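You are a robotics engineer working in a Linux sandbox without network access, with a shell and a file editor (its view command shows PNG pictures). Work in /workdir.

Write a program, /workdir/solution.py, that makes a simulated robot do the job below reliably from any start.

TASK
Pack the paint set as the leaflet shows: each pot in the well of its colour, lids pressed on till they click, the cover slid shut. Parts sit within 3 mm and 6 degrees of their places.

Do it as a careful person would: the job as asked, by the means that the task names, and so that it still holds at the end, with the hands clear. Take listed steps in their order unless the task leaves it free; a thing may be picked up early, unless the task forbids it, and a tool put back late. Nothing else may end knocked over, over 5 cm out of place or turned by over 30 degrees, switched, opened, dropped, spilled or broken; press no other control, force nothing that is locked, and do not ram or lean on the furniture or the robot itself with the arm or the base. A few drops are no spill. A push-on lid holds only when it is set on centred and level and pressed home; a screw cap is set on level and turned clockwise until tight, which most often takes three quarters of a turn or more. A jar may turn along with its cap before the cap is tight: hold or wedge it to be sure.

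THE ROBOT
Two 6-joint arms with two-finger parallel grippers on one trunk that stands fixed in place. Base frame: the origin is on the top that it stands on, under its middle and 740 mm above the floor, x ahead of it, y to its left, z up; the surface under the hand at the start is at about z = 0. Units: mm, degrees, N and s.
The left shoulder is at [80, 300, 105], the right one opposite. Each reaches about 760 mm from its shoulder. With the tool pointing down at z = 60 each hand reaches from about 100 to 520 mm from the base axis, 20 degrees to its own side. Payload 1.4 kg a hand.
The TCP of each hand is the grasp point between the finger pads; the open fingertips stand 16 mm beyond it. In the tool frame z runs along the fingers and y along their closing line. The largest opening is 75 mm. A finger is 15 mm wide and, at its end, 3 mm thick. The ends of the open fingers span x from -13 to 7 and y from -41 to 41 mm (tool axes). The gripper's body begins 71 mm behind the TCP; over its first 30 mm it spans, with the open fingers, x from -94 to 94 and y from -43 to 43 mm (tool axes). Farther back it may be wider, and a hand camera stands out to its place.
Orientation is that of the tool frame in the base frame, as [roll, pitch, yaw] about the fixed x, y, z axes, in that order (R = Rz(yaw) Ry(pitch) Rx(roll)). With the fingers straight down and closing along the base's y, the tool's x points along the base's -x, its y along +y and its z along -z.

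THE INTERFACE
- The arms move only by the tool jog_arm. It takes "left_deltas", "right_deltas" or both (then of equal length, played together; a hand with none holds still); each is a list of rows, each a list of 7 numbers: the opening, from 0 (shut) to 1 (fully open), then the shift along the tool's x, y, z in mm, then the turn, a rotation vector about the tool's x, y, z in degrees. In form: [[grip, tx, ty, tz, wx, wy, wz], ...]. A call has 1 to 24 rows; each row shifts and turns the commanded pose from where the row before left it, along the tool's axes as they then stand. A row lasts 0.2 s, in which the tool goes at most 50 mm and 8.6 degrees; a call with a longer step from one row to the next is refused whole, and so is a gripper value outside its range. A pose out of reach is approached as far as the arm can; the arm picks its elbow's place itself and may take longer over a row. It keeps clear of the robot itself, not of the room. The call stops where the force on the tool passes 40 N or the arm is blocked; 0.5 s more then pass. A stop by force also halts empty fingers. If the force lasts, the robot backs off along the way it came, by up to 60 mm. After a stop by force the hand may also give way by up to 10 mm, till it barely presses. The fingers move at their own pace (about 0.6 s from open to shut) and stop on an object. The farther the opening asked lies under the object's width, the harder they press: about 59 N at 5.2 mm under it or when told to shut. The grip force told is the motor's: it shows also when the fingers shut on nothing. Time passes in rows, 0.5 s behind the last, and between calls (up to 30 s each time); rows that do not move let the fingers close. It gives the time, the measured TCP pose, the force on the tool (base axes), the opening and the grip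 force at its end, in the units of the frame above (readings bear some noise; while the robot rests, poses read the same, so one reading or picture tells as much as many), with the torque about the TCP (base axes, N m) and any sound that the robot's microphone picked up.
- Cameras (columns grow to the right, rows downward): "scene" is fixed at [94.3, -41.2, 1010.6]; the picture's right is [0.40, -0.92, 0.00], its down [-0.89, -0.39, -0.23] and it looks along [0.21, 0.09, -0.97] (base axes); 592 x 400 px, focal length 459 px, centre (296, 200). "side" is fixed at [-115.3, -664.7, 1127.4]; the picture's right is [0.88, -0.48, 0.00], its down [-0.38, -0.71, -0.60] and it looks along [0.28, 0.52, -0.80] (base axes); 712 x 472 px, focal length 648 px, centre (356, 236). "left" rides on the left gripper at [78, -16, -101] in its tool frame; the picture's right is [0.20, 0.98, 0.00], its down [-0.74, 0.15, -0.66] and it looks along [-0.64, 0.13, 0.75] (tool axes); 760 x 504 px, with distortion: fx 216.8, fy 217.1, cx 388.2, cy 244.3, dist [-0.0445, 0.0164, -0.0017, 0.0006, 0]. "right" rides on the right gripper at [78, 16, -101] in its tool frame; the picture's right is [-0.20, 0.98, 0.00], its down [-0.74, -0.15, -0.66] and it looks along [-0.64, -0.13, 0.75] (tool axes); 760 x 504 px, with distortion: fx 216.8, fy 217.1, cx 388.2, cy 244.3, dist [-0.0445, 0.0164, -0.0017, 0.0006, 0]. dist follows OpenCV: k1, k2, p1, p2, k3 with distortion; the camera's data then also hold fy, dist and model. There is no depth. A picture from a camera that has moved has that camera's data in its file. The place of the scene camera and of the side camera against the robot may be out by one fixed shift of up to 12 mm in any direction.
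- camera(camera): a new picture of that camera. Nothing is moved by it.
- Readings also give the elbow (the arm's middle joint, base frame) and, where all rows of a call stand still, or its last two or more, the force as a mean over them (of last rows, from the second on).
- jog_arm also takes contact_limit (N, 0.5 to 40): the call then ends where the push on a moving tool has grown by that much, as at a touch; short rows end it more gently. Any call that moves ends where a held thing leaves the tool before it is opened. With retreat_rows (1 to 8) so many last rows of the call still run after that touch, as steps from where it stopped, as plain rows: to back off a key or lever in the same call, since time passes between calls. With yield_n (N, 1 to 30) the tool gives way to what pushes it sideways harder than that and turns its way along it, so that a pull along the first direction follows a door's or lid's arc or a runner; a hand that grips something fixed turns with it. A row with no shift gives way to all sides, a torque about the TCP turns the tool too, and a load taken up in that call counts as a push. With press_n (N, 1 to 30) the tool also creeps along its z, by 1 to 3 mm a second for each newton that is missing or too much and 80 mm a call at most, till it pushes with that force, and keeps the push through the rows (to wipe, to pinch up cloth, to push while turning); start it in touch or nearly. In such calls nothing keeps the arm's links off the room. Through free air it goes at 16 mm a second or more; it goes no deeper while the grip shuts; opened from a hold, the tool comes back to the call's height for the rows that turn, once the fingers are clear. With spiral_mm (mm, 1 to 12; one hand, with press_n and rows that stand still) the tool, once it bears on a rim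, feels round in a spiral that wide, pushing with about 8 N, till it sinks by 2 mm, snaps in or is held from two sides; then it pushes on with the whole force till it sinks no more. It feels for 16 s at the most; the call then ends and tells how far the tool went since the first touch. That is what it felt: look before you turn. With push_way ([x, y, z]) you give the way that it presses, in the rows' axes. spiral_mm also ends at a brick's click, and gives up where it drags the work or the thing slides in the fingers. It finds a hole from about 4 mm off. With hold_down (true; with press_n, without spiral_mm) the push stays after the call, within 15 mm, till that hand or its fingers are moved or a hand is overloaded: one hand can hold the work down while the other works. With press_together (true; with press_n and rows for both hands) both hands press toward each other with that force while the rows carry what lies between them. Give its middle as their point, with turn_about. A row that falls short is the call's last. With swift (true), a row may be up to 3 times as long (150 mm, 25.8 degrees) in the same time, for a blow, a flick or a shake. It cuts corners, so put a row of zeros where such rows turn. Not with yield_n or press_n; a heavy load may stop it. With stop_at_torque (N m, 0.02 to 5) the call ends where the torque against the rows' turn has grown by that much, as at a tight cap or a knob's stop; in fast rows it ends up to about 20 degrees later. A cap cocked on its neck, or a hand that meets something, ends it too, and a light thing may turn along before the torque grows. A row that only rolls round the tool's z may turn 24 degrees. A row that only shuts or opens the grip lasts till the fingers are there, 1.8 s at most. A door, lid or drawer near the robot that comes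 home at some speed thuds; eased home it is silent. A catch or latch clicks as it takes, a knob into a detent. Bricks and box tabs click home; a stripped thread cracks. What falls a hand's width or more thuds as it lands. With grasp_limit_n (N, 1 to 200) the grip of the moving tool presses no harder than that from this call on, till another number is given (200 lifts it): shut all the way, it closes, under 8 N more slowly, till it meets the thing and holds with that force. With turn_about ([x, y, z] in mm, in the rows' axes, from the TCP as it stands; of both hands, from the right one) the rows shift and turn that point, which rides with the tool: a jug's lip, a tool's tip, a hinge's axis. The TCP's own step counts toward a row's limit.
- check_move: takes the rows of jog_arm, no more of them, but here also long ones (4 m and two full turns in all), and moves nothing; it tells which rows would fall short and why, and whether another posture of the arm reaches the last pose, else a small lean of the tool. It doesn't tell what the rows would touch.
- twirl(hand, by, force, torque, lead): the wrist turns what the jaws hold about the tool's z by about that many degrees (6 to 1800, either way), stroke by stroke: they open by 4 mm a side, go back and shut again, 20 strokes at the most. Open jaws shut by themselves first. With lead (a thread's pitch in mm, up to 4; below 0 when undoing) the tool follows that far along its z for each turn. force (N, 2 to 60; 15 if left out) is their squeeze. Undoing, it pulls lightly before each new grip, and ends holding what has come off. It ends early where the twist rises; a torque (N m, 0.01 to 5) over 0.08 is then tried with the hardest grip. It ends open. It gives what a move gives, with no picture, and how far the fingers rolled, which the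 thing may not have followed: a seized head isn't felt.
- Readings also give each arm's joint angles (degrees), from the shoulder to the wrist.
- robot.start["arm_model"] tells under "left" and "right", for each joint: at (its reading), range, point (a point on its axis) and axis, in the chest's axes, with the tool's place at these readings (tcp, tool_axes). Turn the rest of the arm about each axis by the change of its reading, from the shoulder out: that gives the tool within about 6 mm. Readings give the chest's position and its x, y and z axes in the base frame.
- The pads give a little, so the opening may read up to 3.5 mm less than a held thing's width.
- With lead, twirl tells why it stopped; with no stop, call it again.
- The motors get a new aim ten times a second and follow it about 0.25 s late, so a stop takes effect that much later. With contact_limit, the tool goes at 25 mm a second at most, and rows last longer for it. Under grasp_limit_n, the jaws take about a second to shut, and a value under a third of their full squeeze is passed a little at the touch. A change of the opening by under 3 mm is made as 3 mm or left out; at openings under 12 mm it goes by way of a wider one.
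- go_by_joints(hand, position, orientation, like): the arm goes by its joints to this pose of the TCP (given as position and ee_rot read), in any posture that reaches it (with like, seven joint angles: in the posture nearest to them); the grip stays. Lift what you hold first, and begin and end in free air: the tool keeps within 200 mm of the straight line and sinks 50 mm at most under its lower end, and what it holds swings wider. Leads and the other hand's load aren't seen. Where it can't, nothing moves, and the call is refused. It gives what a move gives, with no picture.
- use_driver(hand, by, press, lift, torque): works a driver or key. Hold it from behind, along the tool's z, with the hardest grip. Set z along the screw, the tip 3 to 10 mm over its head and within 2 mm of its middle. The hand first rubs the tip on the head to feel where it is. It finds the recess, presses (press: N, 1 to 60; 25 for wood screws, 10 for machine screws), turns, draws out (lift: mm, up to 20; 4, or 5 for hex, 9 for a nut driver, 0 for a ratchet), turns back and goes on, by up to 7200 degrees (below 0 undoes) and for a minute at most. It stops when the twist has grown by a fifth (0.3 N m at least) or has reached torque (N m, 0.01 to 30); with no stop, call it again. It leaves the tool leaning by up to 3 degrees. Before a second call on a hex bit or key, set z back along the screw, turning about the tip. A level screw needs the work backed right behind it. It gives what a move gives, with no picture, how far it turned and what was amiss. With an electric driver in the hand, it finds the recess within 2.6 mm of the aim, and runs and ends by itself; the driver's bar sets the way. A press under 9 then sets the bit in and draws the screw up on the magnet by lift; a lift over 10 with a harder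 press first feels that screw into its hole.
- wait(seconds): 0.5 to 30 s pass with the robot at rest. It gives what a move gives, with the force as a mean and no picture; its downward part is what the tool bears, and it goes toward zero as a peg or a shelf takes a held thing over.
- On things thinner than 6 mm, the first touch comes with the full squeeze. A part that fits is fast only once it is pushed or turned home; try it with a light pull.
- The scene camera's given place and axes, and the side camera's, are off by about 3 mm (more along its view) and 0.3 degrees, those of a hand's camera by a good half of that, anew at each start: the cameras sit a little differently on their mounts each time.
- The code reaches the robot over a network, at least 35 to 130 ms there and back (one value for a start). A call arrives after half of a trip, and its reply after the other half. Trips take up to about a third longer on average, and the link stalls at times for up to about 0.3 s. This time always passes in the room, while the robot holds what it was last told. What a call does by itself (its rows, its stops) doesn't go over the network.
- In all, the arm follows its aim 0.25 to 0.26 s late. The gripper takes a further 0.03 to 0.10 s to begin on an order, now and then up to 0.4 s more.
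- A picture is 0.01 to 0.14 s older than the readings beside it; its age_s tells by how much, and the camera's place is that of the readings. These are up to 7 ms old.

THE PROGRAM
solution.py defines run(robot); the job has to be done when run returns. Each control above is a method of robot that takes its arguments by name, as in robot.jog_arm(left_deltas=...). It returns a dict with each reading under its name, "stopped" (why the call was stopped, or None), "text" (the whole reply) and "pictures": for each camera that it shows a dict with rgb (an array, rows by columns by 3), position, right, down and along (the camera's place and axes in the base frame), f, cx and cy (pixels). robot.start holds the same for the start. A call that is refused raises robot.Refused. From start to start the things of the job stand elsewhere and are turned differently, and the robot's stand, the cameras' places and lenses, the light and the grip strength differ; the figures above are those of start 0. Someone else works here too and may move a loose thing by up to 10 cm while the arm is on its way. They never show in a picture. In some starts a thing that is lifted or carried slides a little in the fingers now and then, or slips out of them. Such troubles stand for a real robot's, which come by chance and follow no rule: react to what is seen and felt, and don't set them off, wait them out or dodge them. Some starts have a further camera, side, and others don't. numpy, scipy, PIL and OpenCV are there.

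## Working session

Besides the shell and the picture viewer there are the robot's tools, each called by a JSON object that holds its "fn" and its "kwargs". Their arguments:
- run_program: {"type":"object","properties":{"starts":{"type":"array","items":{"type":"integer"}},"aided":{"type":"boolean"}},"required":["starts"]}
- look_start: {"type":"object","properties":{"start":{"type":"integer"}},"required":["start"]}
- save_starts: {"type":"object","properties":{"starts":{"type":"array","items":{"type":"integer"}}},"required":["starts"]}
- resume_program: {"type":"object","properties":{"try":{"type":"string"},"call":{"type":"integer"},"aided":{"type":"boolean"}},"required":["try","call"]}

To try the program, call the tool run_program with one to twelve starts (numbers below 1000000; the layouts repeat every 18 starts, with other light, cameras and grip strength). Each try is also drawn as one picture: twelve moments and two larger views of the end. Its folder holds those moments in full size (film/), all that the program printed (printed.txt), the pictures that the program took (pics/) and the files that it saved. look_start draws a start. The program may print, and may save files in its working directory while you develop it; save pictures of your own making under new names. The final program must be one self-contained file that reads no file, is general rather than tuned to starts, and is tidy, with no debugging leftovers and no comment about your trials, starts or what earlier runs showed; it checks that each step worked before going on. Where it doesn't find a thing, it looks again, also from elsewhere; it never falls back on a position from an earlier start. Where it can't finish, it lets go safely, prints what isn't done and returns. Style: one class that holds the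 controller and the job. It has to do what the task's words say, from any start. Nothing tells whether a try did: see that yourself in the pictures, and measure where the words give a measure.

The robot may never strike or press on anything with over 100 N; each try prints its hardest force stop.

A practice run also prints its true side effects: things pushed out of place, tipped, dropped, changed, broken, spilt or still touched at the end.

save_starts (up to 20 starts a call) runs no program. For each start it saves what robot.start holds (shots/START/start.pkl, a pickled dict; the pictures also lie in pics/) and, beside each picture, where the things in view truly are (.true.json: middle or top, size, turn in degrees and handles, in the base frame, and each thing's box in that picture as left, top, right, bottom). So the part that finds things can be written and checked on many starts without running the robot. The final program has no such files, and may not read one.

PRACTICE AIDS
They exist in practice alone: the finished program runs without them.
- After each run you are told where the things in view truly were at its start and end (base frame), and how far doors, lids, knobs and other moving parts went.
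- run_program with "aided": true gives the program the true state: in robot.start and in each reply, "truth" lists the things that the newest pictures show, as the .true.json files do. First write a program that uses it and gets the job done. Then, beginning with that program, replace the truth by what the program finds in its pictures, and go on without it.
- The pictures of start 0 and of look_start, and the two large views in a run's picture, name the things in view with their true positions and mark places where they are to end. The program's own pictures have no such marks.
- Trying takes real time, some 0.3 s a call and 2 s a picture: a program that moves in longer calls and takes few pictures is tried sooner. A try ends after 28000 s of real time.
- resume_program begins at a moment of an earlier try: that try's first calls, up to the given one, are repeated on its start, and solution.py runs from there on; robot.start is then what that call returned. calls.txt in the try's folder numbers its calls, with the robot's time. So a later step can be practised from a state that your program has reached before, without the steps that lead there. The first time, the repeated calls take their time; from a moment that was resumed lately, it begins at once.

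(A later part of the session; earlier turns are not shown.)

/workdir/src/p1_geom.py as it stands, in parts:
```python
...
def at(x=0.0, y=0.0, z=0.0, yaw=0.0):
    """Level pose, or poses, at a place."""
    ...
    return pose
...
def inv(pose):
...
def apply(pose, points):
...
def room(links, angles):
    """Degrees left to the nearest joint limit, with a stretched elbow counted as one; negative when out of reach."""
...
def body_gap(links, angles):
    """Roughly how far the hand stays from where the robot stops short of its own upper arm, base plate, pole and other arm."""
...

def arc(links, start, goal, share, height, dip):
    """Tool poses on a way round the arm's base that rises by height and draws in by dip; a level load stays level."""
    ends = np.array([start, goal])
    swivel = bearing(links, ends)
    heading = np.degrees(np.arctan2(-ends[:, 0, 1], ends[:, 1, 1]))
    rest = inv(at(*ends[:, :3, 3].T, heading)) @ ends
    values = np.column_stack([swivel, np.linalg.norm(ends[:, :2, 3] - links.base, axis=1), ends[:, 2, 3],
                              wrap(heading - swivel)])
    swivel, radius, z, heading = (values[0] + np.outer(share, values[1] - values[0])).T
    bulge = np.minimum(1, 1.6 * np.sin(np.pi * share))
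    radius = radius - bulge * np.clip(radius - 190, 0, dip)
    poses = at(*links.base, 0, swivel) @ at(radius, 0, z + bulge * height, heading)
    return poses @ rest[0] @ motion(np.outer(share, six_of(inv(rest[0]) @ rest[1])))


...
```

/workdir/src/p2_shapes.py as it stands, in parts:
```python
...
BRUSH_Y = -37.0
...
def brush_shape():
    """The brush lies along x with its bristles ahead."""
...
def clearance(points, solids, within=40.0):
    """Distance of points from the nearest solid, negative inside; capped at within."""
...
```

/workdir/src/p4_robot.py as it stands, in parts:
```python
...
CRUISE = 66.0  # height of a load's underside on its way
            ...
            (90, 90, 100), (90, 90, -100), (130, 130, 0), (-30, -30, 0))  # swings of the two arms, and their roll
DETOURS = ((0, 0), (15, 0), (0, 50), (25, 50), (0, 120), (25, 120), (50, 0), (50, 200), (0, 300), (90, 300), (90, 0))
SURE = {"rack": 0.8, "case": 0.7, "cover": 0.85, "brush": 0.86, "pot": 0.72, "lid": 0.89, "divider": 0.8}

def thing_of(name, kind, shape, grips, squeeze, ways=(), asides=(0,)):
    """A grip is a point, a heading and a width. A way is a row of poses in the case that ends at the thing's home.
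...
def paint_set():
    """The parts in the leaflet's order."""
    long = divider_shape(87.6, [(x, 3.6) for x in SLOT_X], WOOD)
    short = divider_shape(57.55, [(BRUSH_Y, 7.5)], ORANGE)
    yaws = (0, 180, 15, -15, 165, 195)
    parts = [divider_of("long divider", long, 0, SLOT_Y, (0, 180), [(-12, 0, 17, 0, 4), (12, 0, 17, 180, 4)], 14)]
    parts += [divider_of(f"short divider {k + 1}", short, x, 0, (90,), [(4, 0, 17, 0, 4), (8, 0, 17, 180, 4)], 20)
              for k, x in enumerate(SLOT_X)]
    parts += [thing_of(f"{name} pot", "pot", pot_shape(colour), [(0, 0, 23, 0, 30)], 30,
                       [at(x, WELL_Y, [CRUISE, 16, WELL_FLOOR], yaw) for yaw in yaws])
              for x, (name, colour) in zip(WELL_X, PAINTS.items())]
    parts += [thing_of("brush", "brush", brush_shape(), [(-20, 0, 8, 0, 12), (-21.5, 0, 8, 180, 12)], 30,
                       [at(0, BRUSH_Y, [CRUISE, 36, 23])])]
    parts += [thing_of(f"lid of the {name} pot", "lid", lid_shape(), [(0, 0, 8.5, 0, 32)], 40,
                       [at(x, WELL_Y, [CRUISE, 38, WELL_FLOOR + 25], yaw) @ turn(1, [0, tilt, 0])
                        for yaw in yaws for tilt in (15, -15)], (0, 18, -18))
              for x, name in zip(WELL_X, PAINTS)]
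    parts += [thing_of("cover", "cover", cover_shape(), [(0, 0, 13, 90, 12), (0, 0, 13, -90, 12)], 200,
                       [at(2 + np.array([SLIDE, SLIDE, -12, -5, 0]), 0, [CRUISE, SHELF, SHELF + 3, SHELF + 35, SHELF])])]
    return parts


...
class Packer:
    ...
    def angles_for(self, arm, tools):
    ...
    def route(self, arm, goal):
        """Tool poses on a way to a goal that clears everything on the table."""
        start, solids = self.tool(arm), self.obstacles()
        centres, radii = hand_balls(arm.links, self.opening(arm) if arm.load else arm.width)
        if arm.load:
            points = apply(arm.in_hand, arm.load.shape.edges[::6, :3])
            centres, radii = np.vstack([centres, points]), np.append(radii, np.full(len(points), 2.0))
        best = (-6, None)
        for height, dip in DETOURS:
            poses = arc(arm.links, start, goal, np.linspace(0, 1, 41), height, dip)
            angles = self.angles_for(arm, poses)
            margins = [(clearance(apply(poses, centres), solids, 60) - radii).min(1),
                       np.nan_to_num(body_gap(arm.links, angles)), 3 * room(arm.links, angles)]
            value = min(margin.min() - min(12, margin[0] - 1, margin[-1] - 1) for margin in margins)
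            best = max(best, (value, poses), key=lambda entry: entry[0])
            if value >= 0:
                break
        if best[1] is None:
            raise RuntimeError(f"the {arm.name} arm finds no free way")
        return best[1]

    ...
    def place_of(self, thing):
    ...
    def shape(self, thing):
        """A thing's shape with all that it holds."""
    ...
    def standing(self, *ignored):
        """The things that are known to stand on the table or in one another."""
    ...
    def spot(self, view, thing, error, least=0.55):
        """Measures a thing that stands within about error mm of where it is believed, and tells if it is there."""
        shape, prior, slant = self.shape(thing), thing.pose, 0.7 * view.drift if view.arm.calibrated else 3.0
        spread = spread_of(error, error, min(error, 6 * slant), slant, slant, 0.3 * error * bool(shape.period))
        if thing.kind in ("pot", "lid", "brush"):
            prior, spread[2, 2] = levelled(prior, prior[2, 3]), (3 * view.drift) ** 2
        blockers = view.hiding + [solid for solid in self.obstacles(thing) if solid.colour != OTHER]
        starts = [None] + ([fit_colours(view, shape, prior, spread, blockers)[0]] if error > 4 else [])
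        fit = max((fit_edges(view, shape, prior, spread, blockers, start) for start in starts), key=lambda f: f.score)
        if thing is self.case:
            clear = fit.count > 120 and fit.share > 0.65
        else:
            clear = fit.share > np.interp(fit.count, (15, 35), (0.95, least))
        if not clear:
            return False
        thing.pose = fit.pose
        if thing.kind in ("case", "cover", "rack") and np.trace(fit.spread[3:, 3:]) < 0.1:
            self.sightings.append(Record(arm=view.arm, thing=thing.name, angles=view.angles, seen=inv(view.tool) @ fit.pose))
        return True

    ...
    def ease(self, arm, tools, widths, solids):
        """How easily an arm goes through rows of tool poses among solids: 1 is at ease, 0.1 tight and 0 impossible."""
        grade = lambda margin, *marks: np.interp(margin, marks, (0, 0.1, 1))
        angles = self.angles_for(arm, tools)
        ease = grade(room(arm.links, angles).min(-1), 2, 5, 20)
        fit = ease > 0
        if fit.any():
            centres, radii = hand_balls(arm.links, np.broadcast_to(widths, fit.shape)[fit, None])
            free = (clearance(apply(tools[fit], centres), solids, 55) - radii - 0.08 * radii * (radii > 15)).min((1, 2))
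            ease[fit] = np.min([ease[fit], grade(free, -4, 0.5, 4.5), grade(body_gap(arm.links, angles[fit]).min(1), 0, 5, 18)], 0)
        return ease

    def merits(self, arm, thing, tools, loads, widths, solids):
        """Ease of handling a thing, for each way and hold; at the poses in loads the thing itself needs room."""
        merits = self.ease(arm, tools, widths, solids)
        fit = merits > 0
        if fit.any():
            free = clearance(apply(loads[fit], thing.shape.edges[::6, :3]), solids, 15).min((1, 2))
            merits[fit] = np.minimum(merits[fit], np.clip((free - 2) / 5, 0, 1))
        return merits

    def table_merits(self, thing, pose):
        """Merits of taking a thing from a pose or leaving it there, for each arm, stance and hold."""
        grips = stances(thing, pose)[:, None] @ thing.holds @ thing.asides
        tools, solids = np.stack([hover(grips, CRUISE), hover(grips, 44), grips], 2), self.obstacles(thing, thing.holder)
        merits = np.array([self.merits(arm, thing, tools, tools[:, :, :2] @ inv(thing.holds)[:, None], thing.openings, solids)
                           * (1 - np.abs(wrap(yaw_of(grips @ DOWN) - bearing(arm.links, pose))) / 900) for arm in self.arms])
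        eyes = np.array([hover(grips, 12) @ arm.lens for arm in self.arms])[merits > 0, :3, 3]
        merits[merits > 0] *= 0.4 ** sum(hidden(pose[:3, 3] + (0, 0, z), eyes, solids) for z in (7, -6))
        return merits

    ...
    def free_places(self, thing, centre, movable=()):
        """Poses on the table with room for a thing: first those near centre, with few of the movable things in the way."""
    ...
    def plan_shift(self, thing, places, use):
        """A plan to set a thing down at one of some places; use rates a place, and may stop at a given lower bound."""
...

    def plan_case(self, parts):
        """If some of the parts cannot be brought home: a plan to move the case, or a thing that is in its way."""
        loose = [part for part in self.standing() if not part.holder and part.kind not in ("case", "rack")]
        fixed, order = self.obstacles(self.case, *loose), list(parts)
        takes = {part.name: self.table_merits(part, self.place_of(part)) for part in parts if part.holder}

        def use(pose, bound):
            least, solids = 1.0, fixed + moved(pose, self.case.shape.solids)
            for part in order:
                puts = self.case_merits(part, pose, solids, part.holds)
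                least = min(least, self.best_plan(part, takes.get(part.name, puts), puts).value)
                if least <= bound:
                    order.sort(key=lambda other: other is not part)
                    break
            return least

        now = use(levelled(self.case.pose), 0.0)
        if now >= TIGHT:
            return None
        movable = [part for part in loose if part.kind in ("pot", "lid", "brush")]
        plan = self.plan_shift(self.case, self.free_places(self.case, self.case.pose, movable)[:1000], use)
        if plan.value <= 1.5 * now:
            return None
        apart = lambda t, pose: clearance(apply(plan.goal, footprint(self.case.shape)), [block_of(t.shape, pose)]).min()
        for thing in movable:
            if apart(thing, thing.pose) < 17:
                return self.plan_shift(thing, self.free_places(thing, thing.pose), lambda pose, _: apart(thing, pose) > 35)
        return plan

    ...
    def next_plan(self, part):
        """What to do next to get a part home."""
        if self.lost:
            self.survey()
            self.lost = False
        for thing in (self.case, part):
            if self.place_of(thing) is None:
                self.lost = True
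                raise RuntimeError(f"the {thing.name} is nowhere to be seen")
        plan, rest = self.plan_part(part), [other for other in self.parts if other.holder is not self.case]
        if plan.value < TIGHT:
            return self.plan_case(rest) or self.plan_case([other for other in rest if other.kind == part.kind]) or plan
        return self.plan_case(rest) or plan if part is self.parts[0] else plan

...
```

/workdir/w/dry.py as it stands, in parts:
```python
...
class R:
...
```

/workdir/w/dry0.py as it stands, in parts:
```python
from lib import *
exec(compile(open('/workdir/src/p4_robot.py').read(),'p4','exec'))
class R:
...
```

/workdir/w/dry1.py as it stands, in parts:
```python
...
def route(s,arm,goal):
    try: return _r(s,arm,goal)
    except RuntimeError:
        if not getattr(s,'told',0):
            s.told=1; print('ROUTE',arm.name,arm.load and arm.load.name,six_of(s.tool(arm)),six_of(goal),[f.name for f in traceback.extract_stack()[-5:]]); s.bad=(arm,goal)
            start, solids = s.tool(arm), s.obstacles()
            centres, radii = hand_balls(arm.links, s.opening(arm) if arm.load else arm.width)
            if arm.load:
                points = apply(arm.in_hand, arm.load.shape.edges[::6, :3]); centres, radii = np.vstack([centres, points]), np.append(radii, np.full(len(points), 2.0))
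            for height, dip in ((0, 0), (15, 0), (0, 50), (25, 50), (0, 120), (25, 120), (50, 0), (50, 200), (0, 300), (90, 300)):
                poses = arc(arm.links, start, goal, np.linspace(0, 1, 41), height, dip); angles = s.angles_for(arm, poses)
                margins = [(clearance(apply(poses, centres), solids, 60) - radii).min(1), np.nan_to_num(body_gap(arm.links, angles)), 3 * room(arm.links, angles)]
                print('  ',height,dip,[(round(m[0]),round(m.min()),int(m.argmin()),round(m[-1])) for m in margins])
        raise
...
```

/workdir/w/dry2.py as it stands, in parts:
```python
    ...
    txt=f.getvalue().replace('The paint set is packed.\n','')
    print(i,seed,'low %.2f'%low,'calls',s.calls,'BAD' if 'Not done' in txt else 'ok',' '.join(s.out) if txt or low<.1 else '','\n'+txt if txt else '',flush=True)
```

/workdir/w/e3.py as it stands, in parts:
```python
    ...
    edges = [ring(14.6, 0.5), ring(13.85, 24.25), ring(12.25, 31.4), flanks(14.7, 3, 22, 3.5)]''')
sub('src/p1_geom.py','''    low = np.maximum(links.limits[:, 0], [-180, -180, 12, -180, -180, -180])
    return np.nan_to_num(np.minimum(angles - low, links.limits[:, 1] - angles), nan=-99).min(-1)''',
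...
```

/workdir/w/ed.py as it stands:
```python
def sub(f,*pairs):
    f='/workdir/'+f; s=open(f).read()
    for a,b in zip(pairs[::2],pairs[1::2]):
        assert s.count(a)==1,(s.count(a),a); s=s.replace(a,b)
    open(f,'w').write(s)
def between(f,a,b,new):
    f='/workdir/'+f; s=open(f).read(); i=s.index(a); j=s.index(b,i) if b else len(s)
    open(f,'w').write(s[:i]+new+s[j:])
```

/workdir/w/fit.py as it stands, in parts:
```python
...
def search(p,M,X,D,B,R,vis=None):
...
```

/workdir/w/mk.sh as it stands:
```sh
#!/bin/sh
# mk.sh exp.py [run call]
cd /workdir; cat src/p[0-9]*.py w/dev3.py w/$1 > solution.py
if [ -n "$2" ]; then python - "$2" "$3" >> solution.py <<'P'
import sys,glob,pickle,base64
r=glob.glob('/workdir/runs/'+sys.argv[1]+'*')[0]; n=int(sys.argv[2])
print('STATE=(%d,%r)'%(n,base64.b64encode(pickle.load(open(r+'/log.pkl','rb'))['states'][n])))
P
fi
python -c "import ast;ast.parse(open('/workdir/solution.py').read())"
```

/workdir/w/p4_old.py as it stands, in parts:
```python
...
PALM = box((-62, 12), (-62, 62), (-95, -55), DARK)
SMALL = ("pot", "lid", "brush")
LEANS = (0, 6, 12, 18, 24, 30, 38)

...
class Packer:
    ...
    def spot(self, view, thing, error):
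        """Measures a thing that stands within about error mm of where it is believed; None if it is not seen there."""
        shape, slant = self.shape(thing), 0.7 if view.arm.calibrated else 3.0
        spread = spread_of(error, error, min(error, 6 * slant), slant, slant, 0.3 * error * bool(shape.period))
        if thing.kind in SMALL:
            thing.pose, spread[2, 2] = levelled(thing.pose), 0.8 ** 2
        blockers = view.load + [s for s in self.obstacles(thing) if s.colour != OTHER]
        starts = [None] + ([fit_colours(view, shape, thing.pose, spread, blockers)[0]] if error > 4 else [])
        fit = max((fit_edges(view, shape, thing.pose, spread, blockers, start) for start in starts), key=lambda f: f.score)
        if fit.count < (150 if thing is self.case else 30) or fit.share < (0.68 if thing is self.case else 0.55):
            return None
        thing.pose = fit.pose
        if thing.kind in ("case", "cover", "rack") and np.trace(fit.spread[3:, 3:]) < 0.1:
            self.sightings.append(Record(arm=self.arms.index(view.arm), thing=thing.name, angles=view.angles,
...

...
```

```bash
cd /workdir/w; cat > e2.py <<'P'
from ed import *
sub('src/p1_geom.py',
'''def arc(links, start, goal, share, height, dip):
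    """Tool poses on a way round the arm's base that rises by height and draws in by dip; a level load stays level."""
''','''def arc(links, start, goal, share, height, dip, swing):
    """Tool poses on a way round the arm's base that rises, draws in and swings forward; a level load stays level."""
''',
'''    poses = at(*links.base, 0, swivel) @ at(radius''','''    swivel = swivel - bulge * np.clip(swivel, -swing, swing)
    poses = at(*links.base, 0, swivel) @ at(radius''')
sub('src/p4_robot.py',
'''DETOURS = ((0, 0), (15, 0), (0, 50), (25, 50), (0, 120), (25, 120), (50, 0), (50, 200), (0, 300), (90, 300), (90, 0))
''','''DETOURS = [(height, dip, swing) for swing in (0, 20, 45) for height, dip in (
    (0, 0), (15, 0), (0, 50), (25, 50), (0, 120), (25, 120), (50, 0), (50, 200), (0, 300), (90, 300), (90, 0))]
''',
'''        for height, dip in DETOURS:
            poses = arc(arm.links, start, goal, np.linspace(0, 1, 41), height, dip)
''','''        for detour in DETOURS:
            poses = arc(arm.links, start, goal, np.linspace(0, 1, 41), *detour)
''',
'''    parts += [thing_of("brush", "brush", brush_shape(), [(-20, 0, 8, 0, 12), (-21.5, 0, 8, 180, 12)], 30,
                       [at(0, BRUSH_Y, [CRUISE, 36, 23])])]
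''','''    grips = [(x + shift, 0, 8, heading, 12) for x in (-21.5, 21.5) for shift, heading in ((1.5, 0), (0, 180))]
    parts += [thing_of("brush", "brush", brush_shape(), grips, 30, [at(0, BRUSH_Y, [CRUISE, 36, 23])])]
''',
'''        """How easily an arm goes through rows of tool poses among solids: 1 is at ease, 0.1 tight and 0 impossible."""
        grade = lambda margin, *marks: np.interp(margin, marks, (0, 0.1, 1))
        angles = self.angles_for(arm, tools)
        ease = grade(room(arm.links, angles).min(-1), 2, 5, 20)
''','''        """How easily an arm goes through rows of tool poses among solids: 1 is at ease, 0.1 tight and 0 impossible."""
        grade = lambda margin, *marks: np.interp(margin, marks, (0, 0.01, 0.1, 1))
        angles = self.angles_for(arm, tools)
        ease = grade(room(arm.links, angles).min(-1), 0, 2, 5, 20)
''',
'''            ease[fit] = np.min([ease[fit], grade(free, -4, 0.5, 4.5), grade(body_gap(arm.links, angles[fit]).min(1), 0, 5, 18)], 0)
''','''            apart = body_gap(arm.links, angles[fit]).min(1)
            ease[fit] = np.min([ease[fit], grade(free, -7, -4, 0.5, 4.5), grade(apart, -6, 0, 5, 18)], 0)
''',
'''    def merits(self, arm, thing, tools, loads, widths, solids):''','''    def merits(self, arm, thing, tools, loads, widths, solids, wanted=7.0):''',
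'''np.clip((free - 2) / 5, 0, 1))''','''np.clip(1 + (free - wanted) / 5, 0, 1))''',
'''        merits = np.array([self.merits(arm, thing, tools, tools[:, :, :2] @ inv(thing.holds)[:, None], thing.openings, solids)
''','''        loads = tools[:, :, :2] @ inv(thing.holds)[:, None]
        wanted = clearance(apply(pose, thing.shape.edges[::6, :3]), solids, 7.0).min()
        merits = np.array([self.merits(arm, thing, tools, loads, thing.openings, solids, wanted)
''',
'''    def plan_case(self, parts):''','''    def access(self, part, thing, pose):
        """How well a part can be taken with another thing at a pose, as a share of how well it can without."""
        stood, values = thing.pose, []
        for thing.pose in (pose, None):
            values.append(self.table_merits(part, self.place_of(part)).max() + 1e-3)
        thing.pose = stood
        return min(1.0, values[0] / values[1])

    def plan_room(self, part, value):
        """If a small neighbour keeps the hands from a part: a plan to move it away that beats a value."""
        for thing in self.standing(part):
            if thing.kind in SMALL and not thing.holder and self.access(part, thing, thing.pose) < 0.4:
                plan = self.plan_shift(thing, self.free_places(thing, thing.pose)[:300],
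                                       lambda pose, _: self.access(part, thing, pose))
                if plan.value > 1.5 * value:
                    return plan
        return None

    def plan_case(self, parts):''',
'''                    order.sort(key=lambda other: other is not part)
                    break
            return least
''','''                    order.sort(key=lambda other: other is not part)
                    return least
            return min(least, self.access(parts[0], self.case, pose))
''',
'''if part.kind in ("pot", "lid", "brush")]
        plan =''','''if part.kind in SMALL]
        plan =''',
'''        if thing.kind in ("pot", "lid", "brush"):''','''        if thing.kind in SMALL:''',
'''SURE = {''','''SMALL = ("pot", "lid", "brush")
SURE = {''',
'''            return self.plan_case(rest) or self.plan_case([other for other in rest if other.kind == part.kind]) or plan
''','''            alike = [other for other in rest if other.kind == part.kind]
            return self.plan_room(part, plan.value) or self.plan_case(rest) or self.plan_case(alike) or plan
''')
sub('w/dry1.py','for height, dip in ((0, 0), (15, 0), (0, 50), (25, 50), (0, 120), (25, 120), (50, 0), (50, 200), (0, 300), (90, 300)):','for height, dip, swing in DETOURS[::8]:','41), height, dip)','41), height, dip, swing)')
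sub('w/dry2.py',"' '.join(s.out) if txt or low<.1 else ''","' '.join(s.out) if txt else ' '.join(o for o in s.out if re.search(r'/0.0|MOVED|->',o)) if low<.1 else ''", "'calls',s.calls,","'calls',s.calls,'%.0fs'%(time.time()-t0),","r=R();","t0=time.time(); r=R();")
P
python e2.py; export OMP_NUM_THREADS=1;  (timeout 560 python dry2.py 0 4 0 > d1.txt 2>&1 & timeout 560 python dry2.py 0 4 1 > d2.txt 2>&1; wait); cat d1.txt d2.txt | grep -v "ok  $" | uniq | cut -c1-230|head -50; wc -l d1.txt d2.txt
```

```text
14 0 low 0.07 calls 301 9s ok pot:R-8/0.34->(165,-365,-59) lid:R-16/0.07 
4 1 low 0.04 calls 346 9s ok bru:L-16b/0.04->(235,90,90) cov:R6/0.75->(340,-190,-150) 
6 1 low 0.02 calls 287 5s ok lid:R-32c/0.02 
14 1 low 0.07 calls 287 9s ok lid:R-16/0.07 
4 2 low 0.09 calls 332 8s ok bru:L-24b/0.09->(305,125,29) 
6 2 low 0.05 calls 287 6s ok lid:R38c/0.05 
14 2 low 0.07 calls 301 9s ok pot:R-8/0.34->(165,-365,-59) lid:R-16/0.07 
14 0 low 0.09 calls 301 10s ok MOVED case [ 284. -220.  -85.] pot:R-8/0.34->(165,-365,-59) lid:R-16/0.09 
4 1 low 0.04 calls 346 9s ok MOVED red pot [ 472. -334.  178.] bru:L-16b/0.04->(235,90,90) cov:R6/0.75->(340,-190,-150) 
6 1 low 0.02 calls 287 6s ok MOVED lid of the red pot [ 165. -375.  -70.] lid:R-32c/0.02 
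14 1 low 0.07 calls 287 9s ok MOVED yellow pot [ 469. -142. -155.] lid:R-16/0.07 
4 2 low 0.09 calls 331 8s ok MOVED lid of the yellow pot [ 316. -115.  113.] bru:L-24b/0.09->(305,125,14) 
6 2 low 0.05 calls 288 6s ok MOVED yellow pot [ 138.  -84. -131.] lid:R38c/0.05 
14 2 low 0.07 calls 301 9s ok MOVED lid of the green pot [ 306. -485.  -35.] pot:R-8/0.34->(165,-365,-59) lid:R-16/0.07 
  71 d1.txt
  70 d2.txt
 141 total
```

```bash
cd /workdir/w; export OMP_NUM_THREADS=1; mkdir -p bg; nohup python dry2.py 10 22 2 > bg/d3.txt 2>&1 & cd /workdir; sh w/mk.sh none.py
```

```text
(no output)
```

{"fn": "run_program", "kwargs": {"starts": [125,94,95,96,97,98,99,100,101,105,106,108]}}

```text
start 125: the program ran to its end; ended at 627 s after 369 calls; force stops 0; side effects: none; picture: runs/037_start125/film.png
truly, at the start (base frame, mm): paint case middle [341.0, -384.0, 26.0], turned 106.0 degrees; long divider middle [300.0, -88.0, 14.0], turned 0.0 degrees; short divider middle [300.0, -123.0, 14.0], turned 0.0 degrees; short divider middle [300.0, -158.0, 14.0], turned 0.0 degrees; short divider middle [300.0, -193.0, 14.0], turned 0.0 degrees; paint pot middle [268.0, -525.0, 16.0], turned -98.0 degrees; paint pot middle [481.0, -396.0, 16.0], turned -62.0 degrees; paint pot middle [557.0, -545.0, 16.0], turned 82.0 degrees; paint pot middle [212.0, -458.0, 16.0], turned -171.0 degrees; chunky brush middle [64.0, -544.0, 6.0], turned -74.0 degrees; sliding cover middle [239.0, -727.0, 10.0], turned -158.0 degrees; pot lid middle [141.0, -395.0, 6.0], turned 92.0 degrees; pot lid middle [471.0, -272.0, 6.0], turned 72.0 degrees; pot lid middle [216.0, -584.0, 6.0], turned 153.0 degrees; pot lid middle [444.0, -548.0, 6.0], turned 71.0 degrees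; night light base middle [300.0, 285.0, 9.0], turned -90.0 degrees
truly, at the end (base frame, mm): paint case middle [355.0, -356.0, 26.0], turned -135.0 degrees; long divider middle [344.0, -345.0, 21.0], turned 45.0 degrees; short divider middle [385.0, -326.0, 21.0], turned -45.0 degrees; short divider middle [355.0, -356.0, 21.0], turned -45.0 degrees; short divider middle [325.0, -387.0, 21.0], turned -45.0 degrees; paint pot middle [416.0, -325.0, 20.0], turned -8.0 degrees; paint pot middle [384.0, -355.0, 20.0], turned -5.0 degrees; paint pot middle [355.0, -385.0, 20.0], turned 142.0 degrees; paint pot middle [324.0, -416.0, 20.0], turned -78.0 degrees; chunky brush middle [329.0, -329.0, 29.0], turned -135.0 degrees; sliding cover middle [354.0, -357.0, 54.0], turned -135.0 degrees; pot lid middle [324.0, -416.0, 35.0], turned 123.0 degrees; pot lid middle [416.0, -325.0, 35.0], turned 116.0 degrees; pot lid middle [355.0, -385.0, 35.0], turned -102.0 degrees; pot lid middle [384.0, -355.0, 35.0], turned 146.0 degrees
369 The paint set is packed.
369 real 1036

start 94: the program ran to its end; ended at 713 s after 428 calls; force stops 0; side effects: none; picture: runs/037_start94/film.png
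truly, at the start (base frame, mm): paint case middle [391.0, 25.0, 26.0], turned -154.0 degrees; long divider middle [300.0, 312.0, 14.0], turned 0.0 degrees; short divider middle [300.0, 277.0, 14.0], turned 0.0 degrees; short divider middle [300.0, 242.0, 14.0], turned 0.0 degrees; short divider middle [300.0, 207.0, 14.0], turned 0.0 degrees; paint pot middle [430.0, -252.0, 16.0], turned -174.0 degrees; paint pot middle [54.0, -138.0, 16.0], turned -14.0 degrees; paint pot middle [122.0, -63.0, 16.0], turned 40.0 degrees; paint pot middle [453.0, -126.0, 16.0], turned -20.0 degrees; chunky brush middle [91.0, 177.0, 6.0], turned -168.0 degrees; sliding cover middle [306.0, -292.0, 10.0], turned 93.0 degrees; pot lid middle [70.0, 130.0, 6.0], turned 4.0 degrees; pot lid middle [379.0, -154.0, 6.0], turned 122.0 degrees; pot lid middle [214.0, -128.0, 6.0], turned -140.0 degrees; pot lid middle [212.0, -65.0, 6.0], turned -75.0 degrees; umbrella piece middle [363.0, -506.0, 141.0], turned -70.0 degrees
truly, at the end (base frame, mm): paint case middle [392.0, 25.0, 26.0], turned -153.0 degrees; long divider middle [384.0, 39.0, 21.0], turned 27.0 degrees; short divider middle [430.0, 45.0, 21.0], turned -63.0 degrees; short divider middle [391.0, 25.0, 21.0], turned -63.0 degrees; short divider middle [353.0, 5.0, 21.0], turned -63.0 degrees; paint pot middle [459.0, 36.0, 20.0], turned -150.0 degrees; paint pot middle [419.0, 17.0, 20.0], turned -49.0 degrees; paint pot middle [381.0, -2.0, 20.0], turned -13.0 degrees; paint pot middle [343.0, -21.0, 20.0], turned 3.0 degrees; chunky brush middle [375.0, 59.0, 29.0], turned -153.0 degrees; sliding cover middle [390.0, 25.0, 54.0], turned 27.0 degrees; pot lid middle [419.0, 17.0, 35.0], turned 92.0 degrees; pot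 lid middle [343.0, -21.0, 35.0], turned 119.0 degrees; pot lid middle [459.0, 36.0, 35.0], turned -53.0 degrees; pot lid middle [381.0, -2.0, 35.0], turned 12.0 degrees; umbrella knob middle [205.0, 480.0, 18.0], turned -90.0 degrees
428 The paint set is packed.
428 real 1081

start 95: the program ran to its end; ended at 612 s after 386 calls; force stops 0; side effects: none; picture: runs/037_start95/film.png
truly, at the start (base frame, mm): paint case middle [392.0, -42.0, 26.0], turned 7.0 degrees; long divider middle [300.0, 212.0, 14.0], turned 0.0 degrees; short divider middle [300.0, 177.0, 14.0], turned 0.0 degrees; short divider middle [300.0, 142.0, 14.0], turned 0.0 degrees; short divider middle [300.0, 107.0, 14.0], turned 0.0 degrees; paint pot middle [230.0, -191.0, 16.0], turned 133.0 degrees; paint pot middle [411.0, -167.0, 16.0], turned 44.0 degrees; paint pot middle [307.0, -171.0, 16.0], turned -164.0 degrees; paint pot middle [303.0, -263.0, 16.0], turned 172.0 degrees; chunky brush middle [126.0, -43.0, 6.0], turned -123.0 degrees; sliding cover middle [310.0, -429.0, 10.0], turned -7.0 degrees; pot lid middle [240.0, -1.0, 6.0], turned -15.0 degrees; pot lid middle [403.0, 80.0, 6.0], turned -8.0 degrees; pot lid middle [182.0, -257.0, 6.0], turned 34.0 degrees; pot lid middle [464.0, -284.0, 6.0], turned -27.0 degrees; roof plate middle [325.0, 405.0, 15.0], turned -90.0 degrees
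truly, at the end (base frame, mm): paint case middle [389.0, -23.0, 26.0], turned -89.0 degrees; long divider middle [372.0, -24.0, 21.0], turned -89.0 degrees; short divider middle [387.0, 20.0, 21.0], turned 1.0 degrees; short divider middle [388.0, -23.0, 21.0], turned 1.0 degrees; short divider middle [390.0, -66.0, 21.0], turned 1.0 degrees; paint pot middle [408.0, 42.0, 20.0], turned 147.0 degrees; paint pot middle [408.0, -1.0, 20.0], turned 118.0 degrees; paint pot middle [409.0, -45.0, 20.0], turned -99.0 degrees; paint pot middle [410.0, -87.0, 20.0], turned -99.0 degrees; chunky brush middle [351.0, -24.0, 29.0], turned -88.0 degrees; sliding cover middle [389.0, -25.0, 54.0], turned 91.0 degrees; pot lid middle [408.0, -1.0, 35.0], turned 31.0 degrees; pot lid middle [409.0, -45.0, 35.0], turned -37.0 degrees; pot lid middle [408.0, 42.0, 35.0], turned 125.0 degrees; pot lid middle [410.0, -87.0, 35.0], turned 48.0 degrees; large raindrop piece middle [247.0, -605.0, 141.0], turned -105.0 degrees
386 The paint set is packed.
386 real 980

start 96: the program ran to its end; ended at 705 s after 416 calls; force stops 0; side effects: none; picture: runs/037_start96/film.png
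truly, at the start (base frame, mm): paint case middle [288.0, -302.0, 26.0], turned -91.0 degrees; long divider middle [300.0, -38.0, 14.0], turned 0.0 degrees; short divider middle [300.0, -73.0, 14.0], turned 0.0 degrees; short divider middle [300.0, -108.0, 14.0], turned 0.0 degrees; short divider middle [300.0, -143.0, 14.0], turned 0.0 degrees; paint pot middle [479.0, -265.0, 16.0], turned -109.0 degrees; paint pot middle [147.0, -170.0, 16.0], turned -117.0 degrees; paint pot middle [404.0, -336.0, 16.0], turned 164.0 degrees; paint pot middle [473.0, -417.0, 16.0], turned 148.0 degrees; chunky brush middle [245.0, -469.0, 6.0], turned -3.0 degrees; sliding cover middle [265.0, -677.0, 10.0], turned -13.0 degrees; pot lid middle [131.0, -420.0, 6.0], turned -77.0 degrees; pot lid middle [415.0, -223.0, 6.0], turned 128.0 degrees; pot lid middle [558.0, -533.0, 6.0], turned 134.0 degrees; pot lid middle [311.0, -541.0, 6.0], turned 79.0 degrees; night light base middle [300.0, 335.0, 9.0], turned -90.0 degrees
truly, at the end (base frame, mm): paint case middle [288.0, -301.0, 26.0], turned -91.0 degrees; long divider middle [271.0, -301.0, 21.0], turned 89.0 degrees; short divider middle [288.0, -258.0, 21.0], turned -1.0 degrees; short divider middle [287.0, -301.0, 21.0], turned -1.0 degrees; short divider middle [286.0, -344.0, 21.0], turned -1.0 degrees; paint pot middle [309.0, -236.0, 20.0], turned -24.0 degrees; paint pot middle [308.0, -280.0, 20.0], turned -43.0 degrees; paint pot middle [307.0, -322.0, 20.0], turned 74.0 degrees; paint pot middle [307.0, -366.0, 20.0], turned 73.0 degrees; chunky brush middle [250.0, -301.0, 29.0], turned -91.0 degrees; sliding cover middle [288.0, -302.0, 54.0], turned 89.0 degrees; pot lid middle [307.0, -366.0, 35.0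], turned 88.0 degrees; pot lid middle [309.0, -236.0, 35.0], turned -158.0 degrees; pot lid middle [307.0, -322.0, 35.0], turned 179.0 degrees; pot lid middle [308.0, -280.0, 35.0], turned -147.0 degrees; large raindrop piece middle [247.0, -855.0, 141.0], turned -105.0 degrees
89 long divider: the long divider does not go into its place
343 lid of the blue pot: the lid of the blue pot is not where it was
416 The paint set is packed.
416 real 1141

start 97: the program ran to its end; ended at 466 s after 315 calls; force stops 0; side effects: none; picture: runs/037_start97/film.png
truly, at the start (base frame, mm): paint case middle [296.0, -389.0, 26.0], turned -88.0 degrees; long divider middle [300.0, -88.0, 14.0], turned 0.0 degrees; short divider middle [300.0, -123.0, 14.0], turned 0.0 degrees; short divider middle [300.0, -158.0, 14.0], turned 0.0 degrees; short divider middle [300.0, -193.0, 14.0], turned 0.0 degrees; paint pot middle [415.0, -632.0, 16.0], turned 151.0 degrees; paint pot middle [470.0, -435.0, 16.0], turned 89.0 degrees; paint pot middle [193.0, -473.0, 16.0], turned 17.0 degrees; paint pot middle [296.0, -558.0, 16.0], turned 103.0 degrees; chunky brush middle [411.0, -374.0, 6.0], turned 92.0 degrees; sliding cover middle [231.0, -741.0, 10.0], turned 9.0 degrees; pot lid middle [476.0, -271.0, 6.0], turned 14.0 degrees; pot lid middle [78.0, -573.0, 6.0], turned -56.0 degrees; pot lid middle [479.0, -369.0, 6.0], turned 88.0 degrees; pot lid middle [433.0, -522.0, 6.0], turned 130.0 degrees; night light base middle [300.0, 285.0, 9.0], turned -90.0 degrees
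truly, at the end (base frame, mm): paint case middle [296.0, -389.0, 26.0], turned -88.0 degrees; long divider middle [279.0, -389.0, 21.0], turned -88.0 degrees; short divider middle [293.0, -346.0, 21.0], turned 2.0 degrees; short divider middle [295.0, -388.0, 21.0], turned 2.0 degrees; short divider middle [297.0, -432.0, 21.0], turned 2.0 degrees; paint pot middle [313.0, -323.0, 20.0], turned 109.0 degrees; paint pot middle [314.0, -366.0, 20.0], turned 18.0 degrees; paint pot middle [316.0, -409.0, 20.0], turned -84.0 degrees; paint pot middle [318.0, -452.0, 20.0], turned -132.0 degrees; chunky brush middle [258.0, -389.0, 29.0], turned -88.0 degrees; sliding cover middle [296.0, -390.0, 54.0], turned 92.0 degrees; pot lid middle [314.0, -366.0, 35.0], turned -83.0 degrees; pot lid middle [318.0, -452.0, 35.0], turned -53.0 degrees; pot lid middle [316.0, -409.0, 35.0], turned 31.0 degrees; pot lid middle [313.0, -323.0, 35.0], turned 73.0 degrees
315 The paint set is packed.
315 real 831

start 98: the program ran to its end; ended at 564 s after 362 calls; force stops 0; side effects: none; picture: runs/037_start98/film.png
truly, at the start (base frame, mm): paint case middle [286.0, -56.0, 26.0], turned -101.0 degrees; long divider middle [300.0, 212.0, 14.0], turned 0.0 degrees; short divider middle [300.0, 177.0, 14.0], turned 0.0 degrees; short divider middle [300.0, 142.0, 14.0], turned 0.0 degrees; short divider middle [300.0, 107.0, 14.0], turned 0.0 degrees; paint pot middle [102.0, -99.0, 16.0], turned -176.0 degrees; paint pot middle [412.0, -121.0, 16.0], turned 178.0 degrees; paint pot middle [417.0, 4.0, 16.0], turned -148.0 degrees; paint pot middle [195.0, -209.0, 16.0], turned 85.0 degrees; chunky brush middle [468.0, -132.0, 6.0], turned 95.0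 degrees; sliding cover middle [428.0, -420.0, 10.0], turned -74.0 degrees; pot lid middle [374.0, -207.0, 6.0], turned 65.0 degrees; pot lid middle [114.0, -205.0, 6.0], turned 104.0 degrees; pot lid middle [291.0, -296.0, 6.0], turned 172.0 degrees; pot lid middle [365.0, -267.0, 6.0], turned -111.0 degrees; roof plate middle [325.0, 405.0, 15.0], turned -90.0 degrees
truly, at the end (base frame, mm): paint case middle [286.0, -55.0, 26.0], turned -101.0 degrees; long divider middle [270.0, -52.0, 21.0], turned -101.0 degrees; short divider middle [294.0, -13.0, 21.0], turned -11.0 degrees; short divider middle [286.0, -55.0, 21.0], turned -11.0 degrees; short divider middle [278.0, -97.0, 21.0], turned -11.0 degrees; paint pot middle [318.0, 5.0, 20.0], turned 172.0 degrees; paint pot middle [310.0, -37.0, 20.0], turned -136.0 degrees; paint pot middle [302.0, -79.0, 20.0], turned -116.0 degrees; paint pot middle [294.0, -122.0, 20.0], turned 160.0 degrees; chunky brush middle [250.0, -47.0, 29.0], turned -101.0 degrees; sliding cover middle [286.0, -56.0, 54.0], turned -101.0 degrees; pot lid middle [302.0, -79.0, 35.0], turned 129.0 degrees; pot lid middle [318.0, 5.0, 35.0], turned 90.0 degrees; pot lid middle [294.0, -122.0, 35.0], turned -109.0 degrees; pot lid middle [310.0, -37.0, 35.0], turned -32.0 degrees; large raindrop piece middle [247.0, -605.0, 141.0], turned -105.0 degrees
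362 The paint set is packed.
362 real 924

start 99: the program ran to its end; ended at 595 s after 355 calls; force stops 0; side effects: none; picture: runs/037_start99/film.png
truly, at the start (base frame, mm): paint case middle [293.0, -87.0, 26.0], turned -91.0 degrees; long divider middle [300.0, 212.0, 14.0], turned 0.0 degrees; short divider middle [300.0, 177.0, 14.0], turned 0.0 degrees; short divider middle [300.0, 142.0, 14.0], turned 0.0 degrees; short divider middle [300.0, 107.0, 14.0], turned 0.0 degrees; paint pot middle [111.0, -25.0, 16.0], turned 14.0 degrees; paint pot middle [324.0, -258.0, 16.0], turned 109.0 degrees; paint pot middle [397.0, -219.0, 16.0], turned -114.0 degrees; paint pot middle [153.0, 44.0, 16.0], turned 166.0 degrees; chunky brush middle [449.0, 78.0, 6.0], turned -76.0 degrees; sliding cover middle [243.0, -443.0, 10.0], turned -177.0 degrees; pot lid middle [409.0, -120.0, 6.0], turned -149.0 degrees; pot lid middle [58.0, -153.0, 6.0], turned 119.0 degrees; pot lid middle [455.0, -291.0, 6.0], turned -112.0 degrees; pot lid middle [134.0, -124.0, 6.0], turned -34.0 degrees; roof plate middle [325.0, 405.0, 15.0], turned -90.0 degrees
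truly, at the end (base frame, mm): paint case middle [291.0, -84.0, 26.0], turned -91.0 degrees; long divider middle [275.0, -84.0, 21.0], turned -91.0 degrees; short divider middle [291.0, -41.0, 21.0], turned -1.0 degrees; short divider middle [291.0, -84.0, 21.0], turned -1.0 degrees; short divider middle [290.0, -127.0, 21.0], turned -1.0 degrees; paint pot middle [312.0, -20.0, 20.0], turned 0.0 degrees; paint pot middle [311.0, -64.0, 20.0], turned -178.0 degrees; paint pot middle [311.0, -107.0, 20.0], turned -45.0 degrees; paint pot middle [310.0, -150.0, 20.0], turned 178.0 degrees; chunky brush middle [254.0, -85.0, 29.0], turned -91.0 degrees; sliding cover middle [291.0, -86.0, 54.0], turned -91.0 degrees; pot lid middle [311.0, -107.0, 35.0], turned -91.0 degrees; pot lid middle [311.0, -64.0, 35.0], turned 147.0 degrees; pot lid middle [310.0, -150.0, 35.0], turned -39.0 degrees; pot lid middle [312.0, -20.0, 35.0], turned -64.0 degrees; large raindrop piece middle [247.0, -605.0, 141.0], turned -105.0 degrees
355 The paint set is packed.
355 real 952

start 100: the program ran to its end; ended at 608 s after 365 calls; force stops 0; side effects: none; picture: runs/037_start100/film.png
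truly, at the start (base frame, mm): paint case middle [365.0, -35.0, 26.0], turned -104.0 degrees; long divider middle [300.0, 212.0, 14.0], turned 0.0 degrees; short divider middle [300.0, 177.0, 14.0], turned 0.0 degrees; short divider middle [300.0, 142.0, 14.0], turned 0.0 degrees; short divider middle [300.0, 107.0, 14.0], turned 0.0 degrees; paint pot middle [413.0, -212.0, 16.0], turned -71.0 degrees; paint pot middle [244.0, -96.0, 16.0], turned 160.0 degrees; paint pot middle [136.0, 68.0, 16.0], turned -16.0 degrees; paint pot middle [268.0, -207.0, 16.0], turned 83.0 degrees; chunky brush middle [130.0, -40.0, 8.0], turned -175.0 degrees; sliding cover middle [328.0, -345.0, 10.0], turned -85.0 degrees; pot lid middle [172.0, -267.0, 6.0], turned -105.0 degrees; pot lid middle [7.0, -112.0, 6.0], turned 44.0 degrees; pot lid middle [382.0, -484.0, 6.0], turned 65.0 degrees; pot lid middle [209.0, -194.0, 6.0], turned 177.0 degrees; roof plate middle [325.0, 405.0, 15.0], turned -90.0 degrees
truly, at the end (base frame, mm): paint case middle [363.0, -33.0, 26.0], turned -103.0 degrees; long divider middle [348.0, -30.0, 21.0], turned -103.0 degrees; short divider middle [373.0, 9.0, 21.0], turned -13.0 degrees; short divider middle [363.0, -33.0, 21.0], turned -13.0 degrees; short divider middle [354.0, -75.0, 21.0], turned -13.0 degrees; paint pot middle [397.0, 25.0, 20.0], turned -7.0 degrees; paint pot middle [388.0, -17.0, 20.0], turned -137.0 degrees; paint pot middle [378.0, -59.0, 20.0], turned -15.0 degrees; paint pot middle [369.0, -100.0, 20.0], turned 130.0 degrees; chunky brush middle [327.0, -25.0, 29.0], turned -103.0 degrees; sliding cover middle [362.0, -35.0, 54.0], turned -103.0 degrees; pot lid middle [397.0, 25.0, 35.0], turned 47.0 degrees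; pot lid middle [388.0, -17.0, 35.0], turned 142.0 degrees; large raindrop piece middle [247.0, -605.0, 141.0], turned -105.0 degrees; umbrella piece middle [254.0, -691.0, 141.0], turned -81.0 degrees; cap bead middle [187.0, 560.0, 9.0], turned -90.0 degrees
365 The paint set is packed.
365 real 981

start 101: the program ran to its end; ended at 620 s after 384 calls; force stops 0; side effects: none; picture: runs/037_start101/film.png
truly, at the start (base frame, mm): paint case middle [308.0, -130.0, 26.0], turned -92.0 degrees; long divider middle [300.0, 112.0, 14.0], turned 0.0 degrees; short divider middle [300.0, 77.0, 14.0], turned 0.0 degrees; short divider middle [300.0, 42.0, 14.0], turned 0.0 degrees; short divider middle [300.0, 7.0, 14.0], turned 0.0 degrees; paint pot middle [199.0, -341.0, 16.0], turned -161.0 degrees; paint pot middle [429.0, -27.0, 16.0], turned 36.0 degrees; paint pot middle [418.0, -216.0, 16.0], turned 72.0 degrees; paint pot middle [310.0, -464.0, 16.0], turned 125.0 degrees; chunky brush middle [314.0, -285.0, 6.0], turned 29.0 degrees; sliding cover middle [152.0, -463.0, 10.0], turned -3.0 degrees; pot lid middle [442.0, -140.0, 6.0], turned 16.0 degrees; pot lid middle [130.0, -189.0, 6.0], turned 134.0 degrees; pot lid middle [123.0, -2.0, 6.0], turned -55.0 degrees; pot lid middle [428.0, -440.0, 6.0], turned 42.0 degrees; roof plate middle [325.0, 305.0, 15.0], turned -90.0 degrees
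truly, at the end (base frame, mm): paint case middle [306.0, -124.0, 26.0], turned -89.0 degrees; long divider middle [290.0, -124.0, 21.0], turned -89.0 degrees; short divider middle [305.0, -80.0, 21.0], turned 0.0 degrees; short divider middle [306.0, -123.0, 21.0], turned 0.0 degrees; short divider middle [306.0, -167.0, 21.0], turned 1.0 degrees; paint pot middle [325.0, -58.0, 20.0], turned -10.0 degrees; paint pot middle [325.0, -102.0, 20.0], turned 94.0 degrees; paint pot middle [326.0, -145.0, 20.0], turned 148.0 degrees; paint pot middle [327.0, -189.0, 20.0], turned -117.0 degrees; chunky brush middle [269.0, -121.0, 29.0], turned -89.0 degrees; sliding cover middle [306.0, -125.0, 54.0], turned 91.0 degrees; pot lid middle [325.0, -58.0, 35.0], turned 80.0 degrees; pot lid middle [327.0, -189.0, 35.0], turned -149.0 degrees; pot lid middle [326.0, -145.0, 35.0], turned -39.0 degrees; pot lid middle [325.0, -102.0, 35.0], turned 149.0 degrees; large raindrop piece middle [247.0, -705.0, 141.0], turned -105.0 degrees
347 cover: the cover cannot be brought over its place
384 The paint set is packed.
384 real 992

start 105: the program ran to its end; ended at 574 s after 358 calls; force stops 0; side effects: none; picture: runs/037_start105/film.png
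truly, at the start (base frame, mm): paint case middle [369.0, 61.0, 26.0], turned -179.0 degrees; long divider middle [300.0, 312.0, 14.0], turned 0.0 degrees; short divider middle [300.0, 277.0, 14.0], turned 0.0 degrees; short divider middle [300.0, 242.0, 14.0], turned 0.0 degrees; short divider middle [300.0, 207.0, 14.0], turned 0.0 degrees; paint pot middle [188.0, -103.0, 16.0], turned 41.0 degrees; paint pot middle [406.0, -110.0, 16.0], turned 101.0 degrees; paint pot middle [225.0, -162.0, 16.0], turned -31.0 degrees; paint pot middle [231.0, -40.0, 16.0], turned 172.0 degrees; chunky brush middle [96.0, -105.0, 6.0], turned -108.0 degrees; sliding cover middle [376.0, -296.0, 10.0], turned -4.0 degrees; pot lid middle [154.0, 145.0, 6.0], turned -61.0 degrees; pot lid middle [223.0, -221.0, 6.0], turned 135.0 degrees; pot lid middle [462.0, -117.0, 6.0], turned -118.0 degrees; pot lid middle [286.0, -173.0, 6.0], turned 24.0 degrees; umbrella piece middle [363.0, -506.0, 141.0], turned -70.0 degrees
truly, at the end (base frame, mm): paint case middle [370.0, 63.0, 26.0], turned -179.0 degrees; long divider middle [370.0, 79.0, 21.0], turned 1.0 degrees; short divider middle [413.0, 63.0, 21.0], turned -90.0 degrees; short divider middle [370.0, 63.0, 21.0], turned -89.0 degrees; short divider middle [327.0, 63.0, 21.0], turned -89.0 degrees; paint pot middle [435.0, 43.0, 20.0], turned 117.0 degrees; paint pot middle [392.0, 42.0, 20.0], turned 128.0 degrees; paint pot middle [349.0, 43.0, 20.0], turned 44.0 degrees; paint pot middle [305.0, 43.0, 20.0], turned -123.0 degrees; chunky brush middle [370.0, 100.0, 29.0], turned -179.0 degrees; sliding cover middle [368.0, 63.0, 54.0], turned -179.0 degrees; pot lid middle [392.0, 42.0, 35.0], turned -28.0 degrees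; pot lid middle [435.0, 43.0, 35.0], turned -151.0 degrees; pot lid middle [305.0, 43.0, 35.0], turned -148.0 degrees; pot lid middle [349.0, 43.0, 35.0], turned 85.0 degrees; large raindrop piece middle [247.0, -505.0, 141.0], turned -105.0 degrees
358 The paint set is packed.
358 real 927

start 106: the program ran to its end; ended at 357 s after 215 calls; force stops 0; side effects: paints pot yellow is still touched; picture: runs/037_start106/film.png
truly, at the start (base frame, mm): paint case middle [299.0, -30.0, 26.0], turned -88.0 degrees; long divider middle [300.0, 212.0, 14.0], turned 0.0 degrees; short divider middle [300.0, 177.0, 14.0], turned 0.0 degrees; short divider middle [300.0, 142.0, 14.0], turned 0.0 degrees; short divider middle [300.0, 107.0, 14.0], turned 0.0 degrees; paint pot middle [110.0, 86.0, 16.0], turned 178.0 degrees; paint pot middle [492.0, -379.0, 16.0], turned -12.0 degrees; paint pot middle [480.0, -66.0, 16.0], turned -7.0 degrees; paint pot middle [184.0, -347.0, 16.0], turned 26.0 degrees; chunky brush middle [449.0, 95.0, 6.0], turned -61.0 degrees; sliding cover middle [310.0, -410.0, 10.0], turned -93.0 degrees; pot lid middle [239.0, -240.0, 6.0], turned -92.0 degrees; pot lid middle [295.0, -200.0, 6.0], turned 139.0 degrees; pot lid middle [427.0, -195.0, 6.0], turned 44.0 degrees; pot lid middle [363.0, -266.0, 6.0], turned -12.0 degrees; roof plate middle [325.0, 405.0, 15.0], turned -90.0 degrees
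truly, at the end (base frame, mm): paint case middle [298.0, -28.0, 26.0], turned -88.0 degrees; long divider middle [282.0, -29.0, 21.0], turned -88.0 degrees; short divider middle [297.0, 14.0, 21.0], turned 2.0 degrees; short divider middle [298.0, -28.0, 21.0], turned 2.0 degrees; short divider middle [299.0, -71.0, 21.0], turned 2.0 degrees; paint pot middle [316.0, 37.0, 20.0], turned 166.0 degrees; paint pot middle [62.0, -509.0, 180.0], turned -82.0 degrees; paint pot middle [480.0, -66.0, 16.0], turned -7.0 degrees; paint pot middle [184.0, -347.0, 16.0], turned 26.0 degrees; chunky brush middle [449.0, 95.0, 6.0], turned -61.0 degrees; sliding cover middle [310.0, -410.0, 10.0], turned -93.0 degrees; pot lid middle [239.0, -240.0, 6.0], turned -92.0 degrees; pot lid middle [295.0, -200.0, 6.0], turned 139.0 degrees; pot lid middle [427.0, -195.0, 6.0], turned 44.0 degrees; pot lid middle [363.0, -266.0, 6.0], turned -12.0 degrees; large raindrop piece middle [247.0, -605.0, 141.0], turned -105.0 degrees
198 yellow pot: a place is out of the right arm's reach
200 yellow pot: a place is out of the right arm's reach
202 yellow pot: a place is out of the right arm's reach
204 yellow pot: a place is out of the right arm's reach
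206 yellow pot: a place is out of the right arm's reach
208 yellow pot: a place is out of the right arm's reach
210 yellow pot: a place is out of the right arm's reach
212 yellow pot: a place is out of the right arm's reach
215 Not done: yellow pot, green pot, blue pot, brush, lid of the red pot, lid of the yellow pot, lid of the green pot, lid of the blue pot, cover
215 real 529

start 108: the program ran to its end; ended at 539 s after 351 calls; force stops 0; side effects: none; picture: runs/037_start108/film.png
truly, at the start (base frame, mm): paint case middle [318.0, 82.0, 26.0], turned -85.0 degrees; long divider middle [300.0, 312.0, 14.0], turned 0.0 degrees; short divider middle [300.0, 277.0, 14.0], turned 0.0 degrees; short divider middle [300.0, 242.0, 14.0], turned 0.0 degrees; short divider middle [300.0, 207.0, 14.0], turned 0.0 degrees; paint pot middle [446.0, -49.0, 16.0], turned 110.0 degrees; paint pot middle [462.0, 154.0, 16.0], turned 57.0 degrees; paint pot middle [353.0, -139.0, 16.0], turned 165.0 degrees; paint pot middle [113.0, 81.0, 16.0], turned 134.0 degrees; chunky brush middle [263.0, -71.0, 6.0], turned 15.0 degrees; sliding cover middle [267.0, -298.0, 10.0], turned -83.0 degrees; pot lid middle [448.0, 254.0, 6.0], turned 48.0 degrees; pot lid middle [59.0, -71.0, 6.0], turned -174.0 degrees; pot lid middle [225.0, -152.0, 6.0], turned 53.0 degrees; pot lid middle [128.0, 14.0, 6.0], turned 124.0 degrees; umbrella piece middle [363.0, -506.0, 141.0], turned -70.0 degrees
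truly, at the end (base frame, mm): paint case middle [317.0, 82.0, 26.0], turned -85.0 degrees; long divider middle [301.0, 80.0, 21.0], turned -84.0 degrees; short divider middle [313.0, 125.0, 21.0], turned 6.0 degrees; short divider middle [317.0, 82.0, 21.0], turned 6.0 degrees; short divider middle [321.0, 39.0, 21.0], turned 5.0 degrees; paint pot middle [331.0, 148.0, 20.0], turned 72.0 degrees; paint pot middle [335.0, 105.0, 20.0], turned -7.0 degrees; paint pot middle [339.0, 62.0, 20.0], turned 142.0 degrees; paint pot middle [344.0, 19.0, 20.0], turned 124.0 degrees; chunky brush middle [280.0, 79.0, 29.0], turned -84.0 degrees; sliding cover middle [317.0, 80.0, 54.0], turned -85.0 degrees; pot lid middle [344.0, 19.0, 35.0], turned -37.0 degrees; pot lid middle [331.0, 148.0, 35.0], turned 117.0 degrees; pot lid middle [339.0, 62.0, 35.0], turned 43.0 degrees; pot lid middle [335.0, 105.0, 35.0], turned 115.0 degrees; large raindrop piece middle [247.0, -505.0, 141.0], turned -105.0 degrees
351 The paint set is packed.
351 real 911
```

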